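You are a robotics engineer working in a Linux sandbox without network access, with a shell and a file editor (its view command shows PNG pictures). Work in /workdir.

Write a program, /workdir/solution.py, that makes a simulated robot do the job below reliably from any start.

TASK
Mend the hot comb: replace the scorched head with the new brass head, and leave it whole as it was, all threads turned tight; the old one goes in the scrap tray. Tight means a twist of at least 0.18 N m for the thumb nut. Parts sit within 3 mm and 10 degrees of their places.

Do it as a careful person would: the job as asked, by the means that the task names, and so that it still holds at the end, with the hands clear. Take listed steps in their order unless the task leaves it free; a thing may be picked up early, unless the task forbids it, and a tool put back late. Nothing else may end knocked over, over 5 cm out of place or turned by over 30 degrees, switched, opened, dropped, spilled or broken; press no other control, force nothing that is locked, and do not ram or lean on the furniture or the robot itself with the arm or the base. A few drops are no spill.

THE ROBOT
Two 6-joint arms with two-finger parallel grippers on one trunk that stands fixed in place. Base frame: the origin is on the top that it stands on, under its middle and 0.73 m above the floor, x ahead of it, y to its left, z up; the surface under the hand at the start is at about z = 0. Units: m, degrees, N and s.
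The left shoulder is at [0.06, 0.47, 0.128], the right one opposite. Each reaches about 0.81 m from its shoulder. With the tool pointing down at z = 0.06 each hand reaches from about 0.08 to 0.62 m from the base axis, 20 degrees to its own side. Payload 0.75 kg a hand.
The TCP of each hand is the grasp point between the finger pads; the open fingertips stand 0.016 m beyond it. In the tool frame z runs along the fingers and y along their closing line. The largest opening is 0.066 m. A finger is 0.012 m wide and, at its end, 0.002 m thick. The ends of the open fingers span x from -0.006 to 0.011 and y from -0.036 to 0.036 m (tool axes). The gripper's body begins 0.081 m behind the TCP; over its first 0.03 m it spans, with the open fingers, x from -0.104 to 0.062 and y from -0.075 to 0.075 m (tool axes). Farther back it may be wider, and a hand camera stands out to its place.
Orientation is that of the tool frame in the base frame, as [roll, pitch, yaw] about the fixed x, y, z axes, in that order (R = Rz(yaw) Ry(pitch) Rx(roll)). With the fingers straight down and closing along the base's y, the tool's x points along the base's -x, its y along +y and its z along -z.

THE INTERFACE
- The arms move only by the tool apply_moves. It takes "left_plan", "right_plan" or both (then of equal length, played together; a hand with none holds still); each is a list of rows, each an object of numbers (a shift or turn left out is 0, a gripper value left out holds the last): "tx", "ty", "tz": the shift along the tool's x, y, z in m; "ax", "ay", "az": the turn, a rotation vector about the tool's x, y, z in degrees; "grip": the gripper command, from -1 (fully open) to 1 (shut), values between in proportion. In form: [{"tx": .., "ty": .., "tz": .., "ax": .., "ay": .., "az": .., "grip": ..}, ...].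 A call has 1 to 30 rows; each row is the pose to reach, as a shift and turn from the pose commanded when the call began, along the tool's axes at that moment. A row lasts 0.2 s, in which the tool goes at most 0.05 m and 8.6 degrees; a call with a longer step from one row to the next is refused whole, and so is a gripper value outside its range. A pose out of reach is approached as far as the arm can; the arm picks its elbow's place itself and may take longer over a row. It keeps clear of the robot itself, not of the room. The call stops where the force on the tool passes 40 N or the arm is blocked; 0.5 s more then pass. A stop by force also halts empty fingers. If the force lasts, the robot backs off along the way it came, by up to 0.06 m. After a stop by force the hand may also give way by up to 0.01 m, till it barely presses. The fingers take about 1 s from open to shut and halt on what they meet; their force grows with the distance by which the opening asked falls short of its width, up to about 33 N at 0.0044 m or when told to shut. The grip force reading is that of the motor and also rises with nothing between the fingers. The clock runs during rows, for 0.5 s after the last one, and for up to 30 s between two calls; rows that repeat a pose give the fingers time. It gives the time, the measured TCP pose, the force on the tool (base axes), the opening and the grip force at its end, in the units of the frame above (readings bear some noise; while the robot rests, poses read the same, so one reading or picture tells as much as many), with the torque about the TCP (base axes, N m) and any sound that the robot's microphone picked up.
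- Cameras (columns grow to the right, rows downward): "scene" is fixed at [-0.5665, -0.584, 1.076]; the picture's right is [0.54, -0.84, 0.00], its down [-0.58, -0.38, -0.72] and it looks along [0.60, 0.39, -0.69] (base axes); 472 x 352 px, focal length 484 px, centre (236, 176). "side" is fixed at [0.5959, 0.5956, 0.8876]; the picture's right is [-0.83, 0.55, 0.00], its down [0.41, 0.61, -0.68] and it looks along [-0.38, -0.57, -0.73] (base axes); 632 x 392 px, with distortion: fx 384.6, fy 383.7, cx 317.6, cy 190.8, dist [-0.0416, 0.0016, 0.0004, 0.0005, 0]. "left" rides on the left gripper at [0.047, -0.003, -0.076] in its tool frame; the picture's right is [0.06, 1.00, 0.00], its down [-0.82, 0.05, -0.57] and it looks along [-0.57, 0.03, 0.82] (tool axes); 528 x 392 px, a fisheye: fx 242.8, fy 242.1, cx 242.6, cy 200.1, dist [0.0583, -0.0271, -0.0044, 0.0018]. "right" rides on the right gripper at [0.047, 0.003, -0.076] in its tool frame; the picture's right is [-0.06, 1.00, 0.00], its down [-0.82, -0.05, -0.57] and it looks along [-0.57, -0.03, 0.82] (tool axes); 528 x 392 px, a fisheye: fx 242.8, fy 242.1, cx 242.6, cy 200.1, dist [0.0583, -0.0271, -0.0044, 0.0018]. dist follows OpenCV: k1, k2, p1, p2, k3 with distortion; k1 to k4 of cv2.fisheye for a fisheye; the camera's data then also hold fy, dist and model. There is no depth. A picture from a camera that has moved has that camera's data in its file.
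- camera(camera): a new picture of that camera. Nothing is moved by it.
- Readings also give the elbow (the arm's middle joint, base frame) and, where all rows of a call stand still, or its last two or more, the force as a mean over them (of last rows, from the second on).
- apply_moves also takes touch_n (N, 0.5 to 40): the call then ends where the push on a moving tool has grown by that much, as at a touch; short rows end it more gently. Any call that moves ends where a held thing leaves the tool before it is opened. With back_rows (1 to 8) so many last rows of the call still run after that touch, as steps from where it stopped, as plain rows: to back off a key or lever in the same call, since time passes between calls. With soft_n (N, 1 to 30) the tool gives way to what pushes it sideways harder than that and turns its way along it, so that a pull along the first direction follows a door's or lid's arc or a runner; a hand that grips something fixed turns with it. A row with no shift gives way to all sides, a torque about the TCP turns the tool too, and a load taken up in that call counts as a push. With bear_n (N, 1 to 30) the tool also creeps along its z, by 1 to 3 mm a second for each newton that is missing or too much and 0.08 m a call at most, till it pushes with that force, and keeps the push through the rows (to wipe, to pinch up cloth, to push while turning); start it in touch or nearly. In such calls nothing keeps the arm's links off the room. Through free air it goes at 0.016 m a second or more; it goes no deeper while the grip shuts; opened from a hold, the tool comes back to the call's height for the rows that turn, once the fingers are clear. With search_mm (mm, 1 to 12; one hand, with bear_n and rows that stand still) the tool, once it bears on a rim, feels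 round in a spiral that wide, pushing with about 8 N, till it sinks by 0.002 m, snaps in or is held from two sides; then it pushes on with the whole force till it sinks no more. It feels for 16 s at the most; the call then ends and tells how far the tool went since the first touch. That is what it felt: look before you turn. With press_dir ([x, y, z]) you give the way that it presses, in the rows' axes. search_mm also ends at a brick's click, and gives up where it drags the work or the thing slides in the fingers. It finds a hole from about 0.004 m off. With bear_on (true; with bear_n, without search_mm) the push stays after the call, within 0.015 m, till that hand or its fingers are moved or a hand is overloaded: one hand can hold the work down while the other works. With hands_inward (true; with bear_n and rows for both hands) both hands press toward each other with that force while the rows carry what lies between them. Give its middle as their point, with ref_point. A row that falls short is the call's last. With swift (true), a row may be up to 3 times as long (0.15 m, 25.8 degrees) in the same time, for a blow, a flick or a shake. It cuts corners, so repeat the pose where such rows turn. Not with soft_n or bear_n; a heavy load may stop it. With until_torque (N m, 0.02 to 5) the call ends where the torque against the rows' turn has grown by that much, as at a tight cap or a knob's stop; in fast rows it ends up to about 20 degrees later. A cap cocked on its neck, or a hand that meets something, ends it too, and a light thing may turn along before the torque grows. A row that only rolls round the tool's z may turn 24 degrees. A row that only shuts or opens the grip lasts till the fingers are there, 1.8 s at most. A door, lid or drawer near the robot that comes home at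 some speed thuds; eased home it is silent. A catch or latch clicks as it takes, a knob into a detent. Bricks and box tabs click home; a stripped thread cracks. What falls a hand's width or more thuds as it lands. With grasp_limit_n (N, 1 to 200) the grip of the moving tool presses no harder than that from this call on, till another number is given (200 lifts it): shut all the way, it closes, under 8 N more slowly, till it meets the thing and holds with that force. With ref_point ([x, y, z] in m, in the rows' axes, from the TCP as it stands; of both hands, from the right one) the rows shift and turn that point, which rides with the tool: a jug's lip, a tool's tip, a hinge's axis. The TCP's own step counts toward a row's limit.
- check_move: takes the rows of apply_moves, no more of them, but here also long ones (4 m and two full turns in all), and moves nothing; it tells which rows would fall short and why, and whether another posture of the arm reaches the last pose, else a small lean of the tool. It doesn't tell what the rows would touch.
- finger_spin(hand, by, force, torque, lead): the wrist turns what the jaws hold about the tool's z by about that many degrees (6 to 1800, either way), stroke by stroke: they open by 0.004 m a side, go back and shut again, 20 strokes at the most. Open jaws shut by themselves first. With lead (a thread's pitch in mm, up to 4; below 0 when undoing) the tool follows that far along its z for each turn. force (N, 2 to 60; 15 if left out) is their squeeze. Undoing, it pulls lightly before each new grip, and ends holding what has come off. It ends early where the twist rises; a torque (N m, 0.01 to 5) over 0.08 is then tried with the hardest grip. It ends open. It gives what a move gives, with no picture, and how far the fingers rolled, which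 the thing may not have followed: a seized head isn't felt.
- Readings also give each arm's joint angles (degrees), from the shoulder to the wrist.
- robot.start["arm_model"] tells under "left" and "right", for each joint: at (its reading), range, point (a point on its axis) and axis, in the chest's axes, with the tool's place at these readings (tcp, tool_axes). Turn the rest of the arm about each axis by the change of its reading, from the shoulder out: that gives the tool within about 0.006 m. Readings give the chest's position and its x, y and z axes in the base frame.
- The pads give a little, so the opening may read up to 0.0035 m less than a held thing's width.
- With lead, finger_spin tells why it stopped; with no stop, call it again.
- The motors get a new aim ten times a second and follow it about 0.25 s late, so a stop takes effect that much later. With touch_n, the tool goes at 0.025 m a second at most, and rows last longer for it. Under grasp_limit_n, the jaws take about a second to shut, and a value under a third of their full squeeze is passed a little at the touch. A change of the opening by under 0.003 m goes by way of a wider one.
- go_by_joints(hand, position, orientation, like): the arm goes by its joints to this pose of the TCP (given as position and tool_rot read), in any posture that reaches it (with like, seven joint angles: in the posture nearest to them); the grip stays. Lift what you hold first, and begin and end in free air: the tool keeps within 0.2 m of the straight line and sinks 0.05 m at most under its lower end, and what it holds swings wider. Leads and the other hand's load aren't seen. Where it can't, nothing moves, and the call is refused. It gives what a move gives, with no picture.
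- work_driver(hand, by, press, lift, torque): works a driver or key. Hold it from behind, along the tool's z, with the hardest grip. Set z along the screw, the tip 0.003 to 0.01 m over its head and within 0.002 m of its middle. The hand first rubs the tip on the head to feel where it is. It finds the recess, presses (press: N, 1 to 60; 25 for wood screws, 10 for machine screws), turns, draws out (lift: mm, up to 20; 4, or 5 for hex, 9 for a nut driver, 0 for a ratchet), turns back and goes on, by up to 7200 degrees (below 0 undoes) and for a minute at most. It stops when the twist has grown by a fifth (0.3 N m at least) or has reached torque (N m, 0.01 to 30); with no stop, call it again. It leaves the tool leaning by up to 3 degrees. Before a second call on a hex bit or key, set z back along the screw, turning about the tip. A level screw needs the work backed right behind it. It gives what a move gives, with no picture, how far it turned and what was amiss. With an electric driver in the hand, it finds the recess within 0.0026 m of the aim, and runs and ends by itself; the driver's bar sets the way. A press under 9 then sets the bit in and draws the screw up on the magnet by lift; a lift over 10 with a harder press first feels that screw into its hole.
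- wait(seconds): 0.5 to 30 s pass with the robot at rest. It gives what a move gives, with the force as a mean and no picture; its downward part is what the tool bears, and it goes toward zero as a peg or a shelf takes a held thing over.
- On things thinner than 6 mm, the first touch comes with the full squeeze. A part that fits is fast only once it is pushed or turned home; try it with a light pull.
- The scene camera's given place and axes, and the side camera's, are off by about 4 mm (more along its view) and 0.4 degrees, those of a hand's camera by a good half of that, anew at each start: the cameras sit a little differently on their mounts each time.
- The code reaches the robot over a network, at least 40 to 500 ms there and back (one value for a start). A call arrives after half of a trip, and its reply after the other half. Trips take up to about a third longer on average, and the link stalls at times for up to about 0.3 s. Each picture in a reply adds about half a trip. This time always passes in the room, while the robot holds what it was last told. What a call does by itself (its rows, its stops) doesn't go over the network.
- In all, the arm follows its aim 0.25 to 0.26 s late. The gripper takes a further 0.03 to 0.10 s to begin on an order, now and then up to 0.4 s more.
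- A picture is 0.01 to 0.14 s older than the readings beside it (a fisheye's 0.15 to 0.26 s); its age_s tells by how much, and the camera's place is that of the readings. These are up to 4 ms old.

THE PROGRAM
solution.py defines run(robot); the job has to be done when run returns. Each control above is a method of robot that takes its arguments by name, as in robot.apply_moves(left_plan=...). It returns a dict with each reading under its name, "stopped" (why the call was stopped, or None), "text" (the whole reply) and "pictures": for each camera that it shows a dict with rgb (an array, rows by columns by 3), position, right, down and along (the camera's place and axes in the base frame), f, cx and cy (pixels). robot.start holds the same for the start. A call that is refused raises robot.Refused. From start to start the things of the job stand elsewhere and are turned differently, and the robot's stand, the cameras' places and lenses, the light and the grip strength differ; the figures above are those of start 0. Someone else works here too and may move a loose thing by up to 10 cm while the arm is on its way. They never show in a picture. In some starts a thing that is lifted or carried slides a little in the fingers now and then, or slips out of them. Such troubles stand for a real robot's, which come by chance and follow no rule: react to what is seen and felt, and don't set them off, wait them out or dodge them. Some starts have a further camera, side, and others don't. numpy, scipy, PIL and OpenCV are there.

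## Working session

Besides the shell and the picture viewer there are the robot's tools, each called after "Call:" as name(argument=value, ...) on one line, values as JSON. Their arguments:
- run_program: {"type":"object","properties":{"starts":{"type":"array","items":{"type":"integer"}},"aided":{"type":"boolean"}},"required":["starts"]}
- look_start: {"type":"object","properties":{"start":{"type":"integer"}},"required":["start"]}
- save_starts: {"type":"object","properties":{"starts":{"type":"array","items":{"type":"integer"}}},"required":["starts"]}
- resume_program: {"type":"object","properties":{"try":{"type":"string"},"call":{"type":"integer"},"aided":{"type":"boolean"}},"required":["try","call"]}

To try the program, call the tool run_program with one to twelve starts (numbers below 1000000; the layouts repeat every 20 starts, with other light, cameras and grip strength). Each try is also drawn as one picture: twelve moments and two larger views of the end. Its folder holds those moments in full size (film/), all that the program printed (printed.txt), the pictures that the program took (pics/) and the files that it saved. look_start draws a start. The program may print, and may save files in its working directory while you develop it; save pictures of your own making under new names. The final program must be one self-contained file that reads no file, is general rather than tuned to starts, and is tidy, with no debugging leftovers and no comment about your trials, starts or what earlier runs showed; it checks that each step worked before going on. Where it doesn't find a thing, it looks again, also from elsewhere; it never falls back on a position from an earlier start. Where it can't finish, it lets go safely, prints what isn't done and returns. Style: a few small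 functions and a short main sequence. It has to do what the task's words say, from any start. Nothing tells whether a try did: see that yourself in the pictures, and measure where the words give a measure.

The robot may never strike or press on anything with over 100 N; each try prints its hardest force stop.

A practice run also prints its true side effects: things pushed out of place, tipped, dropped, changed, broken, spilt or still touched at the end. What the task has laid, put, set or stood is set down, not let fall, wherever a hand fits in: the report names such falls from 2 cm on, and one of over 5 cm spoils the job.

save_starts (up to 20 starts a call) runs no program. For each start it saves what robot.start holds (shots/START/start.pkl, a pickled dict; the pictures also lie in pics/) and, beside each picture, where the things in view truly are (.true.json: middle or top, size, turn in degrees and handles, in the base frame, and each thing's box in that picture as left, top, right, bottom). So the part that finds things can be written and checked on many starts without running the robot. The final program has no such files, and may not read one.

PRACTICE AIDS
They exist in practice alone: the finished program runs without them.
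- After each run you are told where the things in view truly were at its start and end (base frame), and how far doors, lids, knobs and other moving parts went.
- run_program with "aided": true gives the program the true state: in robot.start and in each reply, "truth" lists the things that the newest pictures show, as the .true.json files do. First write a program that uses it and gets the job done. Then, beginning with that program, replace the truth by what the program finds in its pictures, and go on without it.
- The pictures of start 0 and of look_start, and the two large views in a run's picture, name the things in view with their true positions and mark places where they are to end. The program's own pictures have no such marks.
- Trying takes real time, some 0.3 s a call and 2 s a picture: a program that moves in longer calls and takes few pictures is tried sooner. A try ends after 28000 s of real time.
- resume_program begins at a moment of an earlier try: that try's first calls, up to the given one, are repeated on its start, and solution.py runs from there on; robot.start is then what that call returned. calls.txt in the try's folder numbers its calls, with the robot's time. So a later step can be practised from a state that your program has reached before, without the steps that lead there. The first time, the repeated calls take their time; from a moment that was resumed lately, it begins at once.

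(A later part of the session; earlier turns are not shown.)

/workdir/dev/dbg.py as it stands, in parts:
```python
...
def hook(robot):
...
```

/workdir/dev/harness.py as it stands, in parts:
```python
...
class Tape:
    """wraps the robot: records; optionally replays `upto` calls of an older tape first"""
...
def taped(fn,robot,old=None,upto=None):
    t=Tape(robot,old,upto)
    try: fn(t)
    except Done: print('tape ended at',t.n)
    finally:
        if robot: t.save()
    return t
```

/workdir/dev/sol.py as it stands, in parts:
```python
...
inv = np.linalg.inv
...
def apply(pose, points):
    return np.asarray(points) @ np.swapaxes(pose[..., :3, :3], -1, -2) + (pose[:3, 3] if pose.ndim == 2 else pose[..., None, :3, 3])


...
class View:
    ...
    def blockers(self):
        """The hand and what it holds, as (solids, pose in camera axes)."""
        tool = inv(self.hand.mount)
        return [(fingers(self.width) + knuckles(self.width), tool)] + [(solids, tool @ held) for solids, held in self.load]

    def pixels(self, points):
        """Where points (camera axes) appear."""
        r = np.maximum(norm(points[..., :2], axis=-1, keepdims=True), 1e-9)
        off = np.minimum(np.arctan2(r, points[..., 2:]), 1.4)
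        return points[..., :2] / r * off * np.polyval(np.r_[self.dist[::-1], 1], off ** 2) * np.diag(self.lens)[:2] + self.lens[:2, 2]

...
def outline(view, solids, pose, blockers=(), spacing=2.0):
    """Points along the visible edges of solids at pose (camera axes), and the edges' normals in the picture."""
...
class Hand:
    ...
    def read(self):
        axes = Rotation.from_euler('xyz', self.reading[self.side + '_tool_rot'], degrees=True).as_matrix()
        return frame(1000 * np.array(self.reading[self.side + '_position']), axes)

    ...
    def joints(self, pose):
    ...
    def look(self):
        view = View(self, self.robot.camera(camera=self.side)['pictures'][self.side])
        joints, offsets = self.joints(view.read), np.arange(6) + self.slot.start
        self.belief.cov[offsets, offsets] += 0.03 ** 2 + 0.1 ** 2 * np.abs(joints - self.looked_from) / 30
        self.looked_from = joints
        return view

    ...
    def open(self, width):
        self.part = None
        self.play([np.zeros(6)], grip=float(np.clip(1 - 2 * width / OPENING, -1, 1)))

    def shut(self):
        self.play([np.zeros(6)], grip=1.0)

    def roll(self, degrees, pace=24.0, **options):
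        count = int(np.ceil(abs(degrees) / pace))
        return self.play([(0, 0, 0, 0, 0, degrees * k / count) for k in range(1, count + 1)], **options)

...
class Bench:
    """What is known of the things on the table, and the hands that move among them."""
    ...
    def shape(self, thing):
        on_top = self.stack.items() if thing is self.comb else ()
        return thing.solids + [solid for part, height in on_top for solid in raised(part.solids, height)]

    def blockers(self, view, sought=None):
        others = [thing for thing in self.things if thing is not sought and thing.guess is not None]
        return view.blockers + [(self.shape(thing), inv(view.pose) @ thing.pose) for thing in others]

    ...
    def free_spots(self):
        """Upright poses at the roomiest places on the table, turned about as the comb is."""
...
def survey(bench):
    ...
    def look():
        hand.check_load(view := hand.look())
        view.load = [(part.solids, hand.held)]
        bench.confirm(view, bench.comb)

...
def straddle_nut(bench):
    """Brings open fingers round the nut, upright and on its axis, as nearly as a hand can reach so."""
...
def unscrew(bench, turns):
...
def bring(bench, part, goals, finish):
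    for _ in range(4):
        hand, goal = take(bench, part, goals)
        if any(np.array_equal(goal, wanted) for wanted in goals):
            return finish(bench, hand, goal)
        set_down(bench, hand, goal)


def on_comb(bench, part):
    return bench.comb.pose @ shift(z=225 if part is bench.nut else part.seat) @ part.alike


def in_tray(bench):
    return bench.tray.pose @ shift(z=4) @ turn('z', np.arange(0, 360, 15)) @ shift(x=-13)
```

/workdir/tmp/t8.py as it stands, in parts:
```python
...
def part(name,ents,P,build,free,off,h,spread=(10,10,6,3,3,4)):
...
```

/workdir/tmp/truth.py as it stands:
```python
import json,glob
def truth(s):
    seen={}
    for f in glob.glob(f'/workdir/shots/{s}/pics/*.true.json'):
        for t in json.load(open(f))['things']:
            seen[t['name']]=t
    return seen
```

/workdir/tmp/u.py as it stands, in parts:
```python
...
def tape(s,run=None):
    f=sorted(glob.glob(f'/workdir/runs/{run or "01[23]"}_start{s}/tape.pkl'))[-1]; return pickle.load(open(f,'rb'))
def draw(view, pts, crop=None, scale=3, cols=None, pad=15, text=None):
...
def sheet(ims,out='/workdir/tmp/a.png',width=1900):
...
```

View /workdir/runs/015_start47/film.png

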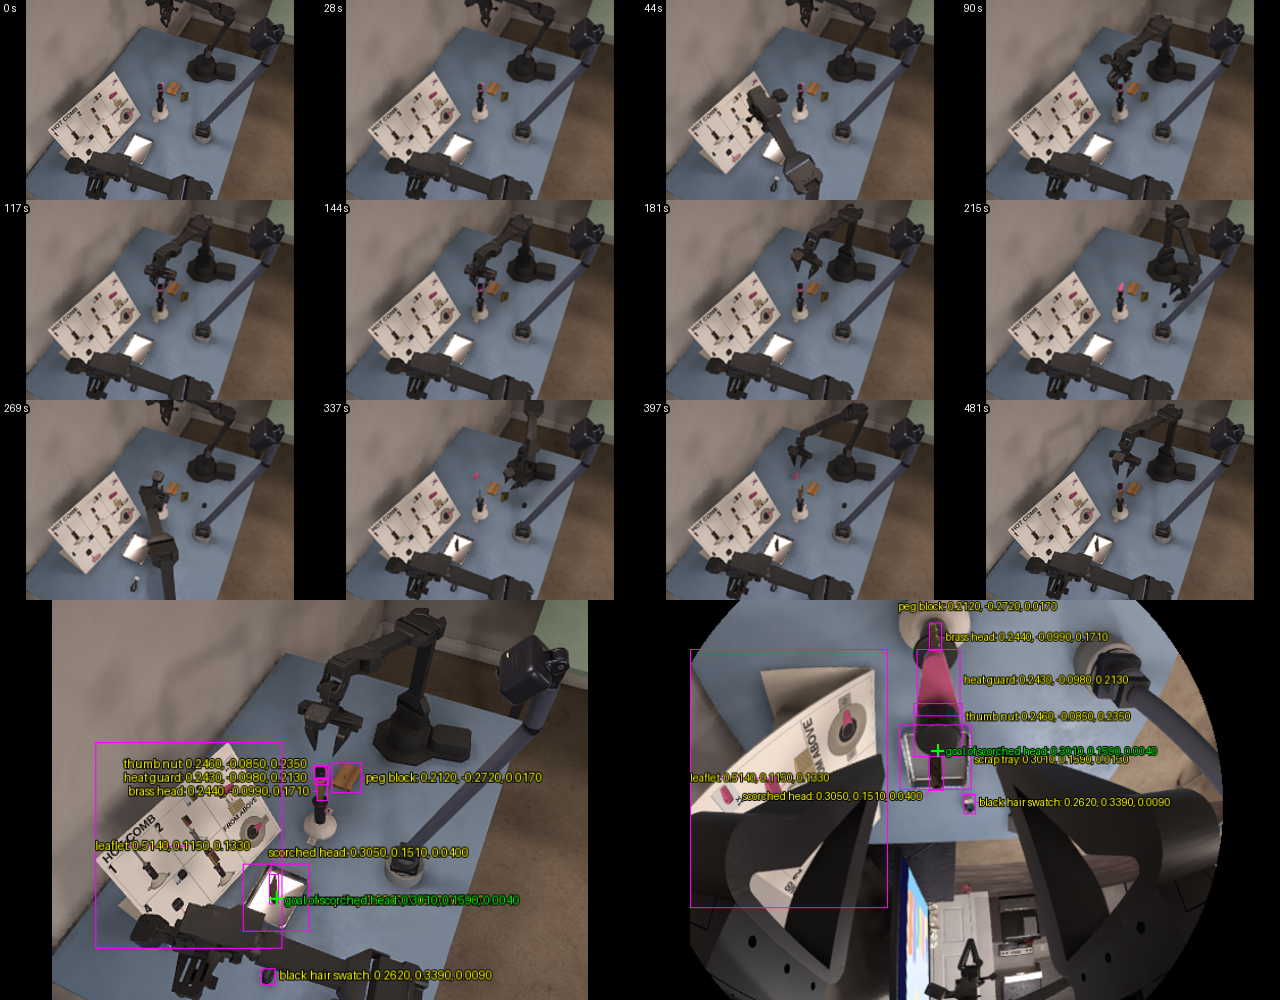

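```bash
cd /workdir; cp dev/sol.py tmp/sol015.py; cat > solution.py <<'EOF'
import sys; sys.path.insert(0,'/workdir/dev')
from dbg import *
def main(robot):
    b=Bench(robot)
    survey(b)
    unscrew(b,7.5)
    bring(b,b.nut,b.free_spots(),set_down)
    bring(b,b.guard,b.free_spots(),set_down)
    bring(b,b.old_head,in_tray(b),set_down)
    bring(b,b.new_head,on_comb(b,b.new_head),slide_on)
    bring(b,b.guard,on_comb(b,b.guard),slide_on)
    bring(b,b.nut,on_comb(b,b.nut),slide_on)
    hook(robot)
    hand,away=straddle_nut(b)
    def st(tag):
        hand.look(); t=robot.truth['thumb nut']; R=hand.reading
        print('   >>',tag,'spin %.1f'%hand.joints(hand.read)[5],'nut',t['centre'],t['yaw'],t['tilt'],'Mz %.3f'%(hand.read[:3,2]@R['right_moment']),R['right_gripper_force'])
    for k in range(9):
        hand.open(42); hand.roll(-160-hand.joints(hand.read)[5]); hand.shut(); st('shut')
        s=hand.roll(320,until_torque=0.1); st('turned')
        if s: break
    for k in range(10):
        hand.roll(5); st('more')
def run(robot): taped(main,robot,'/workdir/runs/015_start47/tape.pkl',283)
EOF
cd tmp; cat > d7.py <<'EOF'
from u import *
from dbg import *
R=Tape(None,'/workdir/runs/015_start47/tape.pkl'); ims=[]
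f=Bench.confirm
def conf(b,v,t):
    r=f(b,v,t)
    if R.n in (196,239,273,279):
        h=v.hand; P=inv(v.pose)@b.comb.pose; Q=inv(h.mount)@h.held
        pts=[v.pixels(apply(P,outline(v,b.shape(b.comb),P,b.blockers(v,b.comb))[0])),v.pixels(apply(Q,outline(v,h.part.solids,Q,v.blockers[:1])[0]))]
        ims.append(draw(v,pts,(195,0,310,290),4))
    return r
Bench.confirm=conf
def main(robot):
    b=Bench(robot)
    survey(b)
    unscrew(b,7.5)
    bring(b,b.nut,b.free_spots(),set_down)
    bring(b,b.guard,b.free_spots(),set_down)
    bring(b,b.old_head,in_tray(b),set_down)
    bring(b,b.new_head,on_comb(b,b.new_head),slide_on)
    bring(b,b.guard,on_comb(b,b.guard),slide_on)
    bring(b,b.nut,on_comb(b,b.nut),slide_on)
main(R); sheet(ims)
EOF
time python d7.py
```

```text
real	0m25.316s
user	0m25.240s
sys	0m0.204s
```

View /workdir/tmp/a.png

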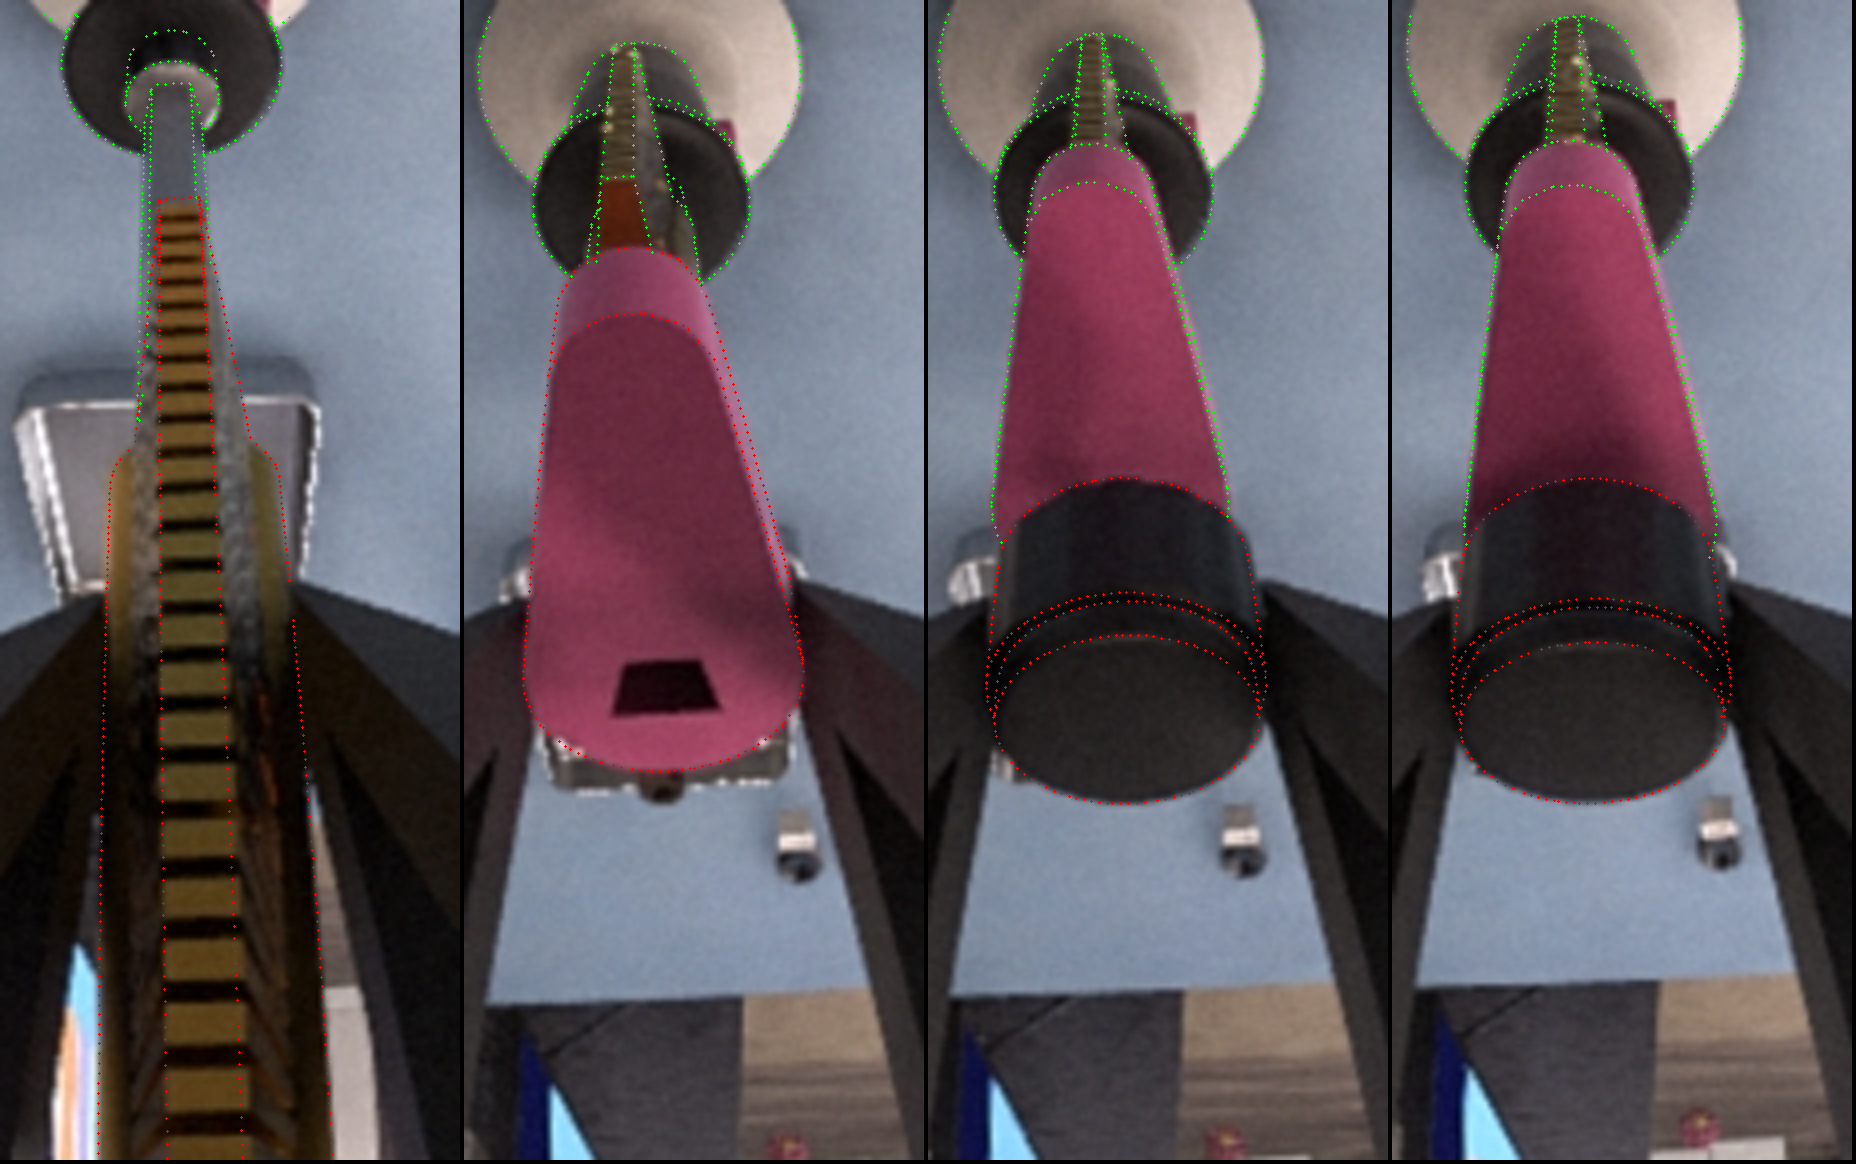

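Call:
resume_program(try="runs/015_start47", call=283, aided=true)

```text
start 47: the program ran to its end; ended at 607 s after 76 calls; force stops 0; side effects: hc nut is still touched; picture: runs/016_start47/film.png
truly, at the start (base frame, m): brass head middle [0.132, -0.204, 0.036], turned -149.0 degrees; heat guard middle [0.244, -0.098, 0.213], turned -100.0 degrees; thumb nut middle [0.246, -0.085, 0.229], turned -100.0 degrees; scorched head middle [0.244, -0.099, 0.171], turned -100.0 degrees; scrap top [0.301, 0.159, 0.004], turned -100.0 degrees; black hair swatch middle [0.262, 0.339, 0.009], turned 176.0 degrees; peg block middle [0.212, -0.272, 0.017], turned -100.0 degrees; scrap tray middle [0.301, 0.159, 0.013], turned -100.0 degrees
truly, at the end (base frame, m): brass head middle [0.244, -0.099, 0.171], turned -101.0 degrees; heat guard middle [0.243, -0.097, 0.213], turned -101.0 degrees; thumb nut middle [0.246, -0.085, 0.229], turned 84.0 degrees; scorched head middle [0.305, 0.151, 0.04], turned -84.0 degrees; scrap top [0.301, 0.159, 0.004], turned -100.0 degrees; peg block middle [0.212, -0.272, 0.017], turned -100.0 degrees; scrap tray middle [0.301, 0.159, 0.013], turned -100.0 degrees; black hair swatch middle [0.262, 0.339, 0.009], turned 176.0 degrees; leaflet middle [0.514, 0.115, 0.133], turned -112.0 degrees
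0.005 33.0
[332]   roll (320,) {'until_torque': 0.1} t 585.9 p [248.6 -84.7 237.6] w 24.0 F [0.7, -0.7, -0.3] M [0.05, 0.23, 0.04]  
   >> turned spin 159.5 nut [0.246, -0.085, 0.23] 17.0 0 Mz -0.037 33.1
[335]   roll (np.float64(-319.91726018855434),)  t 590.9 p [248.8 -84.8 238.6] w 42.1 F [2.2, 3.7, 2.5] M [-0.16, 0.12, 0.0]  
[336]   shut ()  t 592.1 p [248.4 -84.4 238.6] w 24.6 F [0.7, 1.2, 0.6] M [-0.15, 0.13, -0.04]  
   >> shut spin -159.8 nut [0.246, -0.085, 0.23] 18.0 0 Mz 0.043 33.0
[338]   roll (320,) {'until_torque': 0.1} t 596.5 p [248.6 -85.3 238. ] w 24.0 F [0.1, 2.8, 2.2] M [-0.02, -0.17, -0.14] stopped in row 14 (right hand): the torque grew by the amount asked; the commanded pose is now the measured on 
   >> turned spin 112.5 nut [0.246, -0.085, 0.229] 111.0 0 Mz 0.138 33.1
[340]   roll (5,)  t 597.5 p [248.6 -85.3 238. ] w 24.0 F [-0.8, -0.3, 0.9] M [0.11, -0.11, 0.21]  
   >> more spin 114.9 nut [0.246, -0.085, 0.229] 109.0 0 Mz -0.212 32.0
[342]   roll (5,)  t 598.4 p [248.5 -85.3 238. ] w 24.0 F [0.1, -0.4, 0.0] M [-0.1, 0.06, 0.25]  
   >> more spin 119.4 nut [0.246, -0.085, 0.229] 104.0 0 Mz -0.248 33.1
[344]   roll (5,)  t 599.4 p [248.5 -85.2 238. ] w 24.0 F [0.8, -0.1, 0.9] M [-0.06, 0.0, 0.35]  
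   >> more spin 124.2 nut [0.246, -0.085, 0.229] 100.0 0 Mz -0.350 32.9
[346]   roll (5,)  t 600.6 p [248.3 -85.1 238. ] w 24.0 F [1.9, 0.8, -0.2] M [-0.14, -0.03, 0.38]  
   >> more spin 128.9 nut [0.246, -0.085, 0.229] 96.0 0 Mz -0.379 33.1
[348]   roll (5,)  t 601.5 p [248.2 -84.8 238. ] w 24.0 F [1.9, 1.1, 0.0] M [-0.21, 0.06, 0.48]  
   >> more spin 133.1 nut [0.246, -0.085, 0.229] 92.0 0 Mz -0.478 32.5
[350]   roll (5,)  t 602.5 p [248.1 -84.5 237.9] w 24.0 F [1.6, 2.6, 3.8] M [-0.22, 0.01, 0.52]  
   >> more spin 137.9 nut [0.246, -0.085, 0.229] 89.0 0 Mz -0.518 32.7
[352]   roll (5,)  t 603.5 p [248.  -83.9 238.2] w 24.3 F [1.6, 0.6, 1.1] M [-0.24, 0.09, 0.61]  
   >> more spin 142.4 nut [0.246, -0.085, 0.229] 86.0 0 Mz -0.606 33.1
[354]   roll (5,)  t 604.8 p [247.9 -83.3 238.2] w 24.6 F [0.8, -1.2, 0.3] M [-0.12, 0.2, 0.62]  
   >> more spin 147.3 nut [0.246, -0.085, 0.229] 84.0 0 Mz -0.616 32.9
[356]   roll (5,)  t 605.8 p [248.  -82.3 238.1] w 24.8 F [2.4, 1.8, -0.9] M [-0.14, 0.15, 0.6]  
   >> more spin 152.7 nut [0.246, -0.085, 0.229] 84.0 0 Mz -0.597 32.9
[358]   roll (5,)  t 606.9 p [248.2 -81.4 238. ] w 25.1 F [2.0, 2.9, 0.1] M [-0.2, 0.18, 0.6]  
   >> more spin 157.4 nut [0.246, -0.085, 0.229] 84.0 0 Mz -0.595 33.0
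```

```bash
cd /workdir; grep ">>\|see\|approach" runs/016_start47/printed.txt | cut -c1-150 | head -24; grep "roll" runs/015_start47/printed.txt | cut -c1-150 | tail -8
```

```text
[286]   see comb 0.72 |x| 0.8 at [248.3 -84.4   0.3] yaw -100.6 dhand [ 0.1 -0.2  0.3 -0.   0.  -0. ]
[289]   see comb 0.64 |x| 1.6 at [248.1 -84.4   0.3] yaw -100.6 dhand [ 0.6 -0.4 -0.1 -0.1 -0.   0.2]
[291]   see comb 0.72 |x| 2.6 at [248.3 -84.2   0.2] yaw -100.6 dhand [-0.6  0.7  0.2  0.1  0.1 -0.5]
[293]   see comb 0.63 |x| 1.3 at [248.3 -84.2   0.3] yaw -100.6 dhand [ 0.3 -0.2 -0.1 -0.  -0.   0.2]
[296]   approach [-0.8 -0.4  3.2 -0.1  0.2 -0.1]  t 525.0 p [249.8 -85.1 239. ] w 65.9 F [0.9, 2.6, 3.4] M [-0.19, 0.04, -0.02]  
[297]   approach [ 0.  -0.4  3.5 -0.2  0.4  0. ]  t 526.0 p [249.5 -85.9 238.7] w 65.9 F [-0.8, -2.5, -0.9] M [0.14, -0.16, -0.03]  
   >> shut spin -159.7 nut [0.246, -0.085, 0.235] 128.0 0 Mz -0.020 32.8
   >> turned spin 159.5 nut [0.246, -0.085, 0.234] 168.0 0 Mz -0.039 33.1
   >> shut spin -159.6 nut [0.246, -0.085, 0.234] 168.0 0 Mz -0.018 33.3
   >> turned spin 159.9 nut [0.246, -0.085, 0.233] -155.0 0 Mz -0.015 33.0
   >> shut spin -159.5 nut [0.246, -0.085, 0.233] -155.0 0 Mz -0.007 33.3
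   >> turned spin 159.6 nut [0.246, -0.085, 0.232] -115.0 0 Mz -0.049 33.0
   >> shut spin -159.8 nut [0.246, -0.085, 0.232] -115.0 0 Mz 0.002 32.6
   >> turned spin 159.3 nut [0.246, -0.085, 0.231] -72.0 0 Mz 0.007 32.7
   >> shut spin -159.6 nut [0.246, -0.085, 0.231] -72.0 0 Mz -0.007 33.1
   >> turned spin 159.7 nut [0.246, -0.085, 0.231] -28.0 0 Mz -0.028 33.3
   >> shut spin -159.8 nut [0.246, -0.085, 0.231] -28.0 0 Mz 0.005 33.0
   >> turned spin 159.5 nut [0.246, -0.085, 0.23] 17.0 0 Mz -0.037 33.1
   >> shut spin -159.8 nut [0.246, -0.085, 0.23] 18.0 0 Mz 0.043 33.0
   >> turned spin 112.5 nut [0.246, -0.085, 0.229] 111.0 0 Mz 0.138 33.1
   >> more spin 114.9 nut [0.246, -0.085, 0.229] 109.0 0 Mz -0.212 32.0
   >> more spin 119.4 nut [0.246, -0.085, 0.229] 104.0 0 Mz -0.248 33.1
   >> more spin 124.2 nut [0.246, -0.085, 0.229] 100.0 0 Mz -0.350 32.9
   >> more spin 128.9 nut [0.246, -0.085, 0.229] 96.0 0 Mz -0.379 33.1
[64]   roll (-320,)  t 148.9 p [247.5 -85.9 241.7] w 24.0 F [1.0, 3.4, 2.1] M [0.25, 0.11, -0.03]  
[66]   roll (np.float64(320.0578291164783),)  t 153.3 p [247.9 -87.  241.3] w 42.1 F [-1.3, -0.1, -1.5] M [0.15, -0.16, 0.01]  
[68]   roll (-320,)  t 158.0 p [247.3 -86.  242. ] w 24.0 F [1.1, 3.3, 2.6] M [0.01, 0.1, -0.01]  
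[70]   roll (np.float64(319.9244486411118),)  t 162.4 p [247.7 -86.9 240.9] w 42.1 F [-0.4, -1.1, -1.0] M [0.09, -0.12, 0.0]  
[72]   roll (-320,)  t 166.8 p [247.  -86.6 241.5] w 24.0 F [-1.3, -1.2, 0.8] M [0.16, -0.05, -0.01]  
[74]   roll (np.float64(319.79810952929677),)  t 171.4 p [247.8 -87.4 241.6] w 42.1 F [1.5, 1.7, 2.5] M [-0.16, 0.03, 0.0]  
[76]   roll (-320,)  t 176.0 p [247.1 -86.5 241.5] w 24.0 F [1.0, -0.9, -0.8] M [0.18, -0.04, 0.0]  
[78]   roll (np.float64(159.96481429375797),)  t 179.5 p [249.1 -88.  241.7] w 65.9 F [1.0, 1.5, 1.2] M [0.0, 0.01, -0.03]  
```

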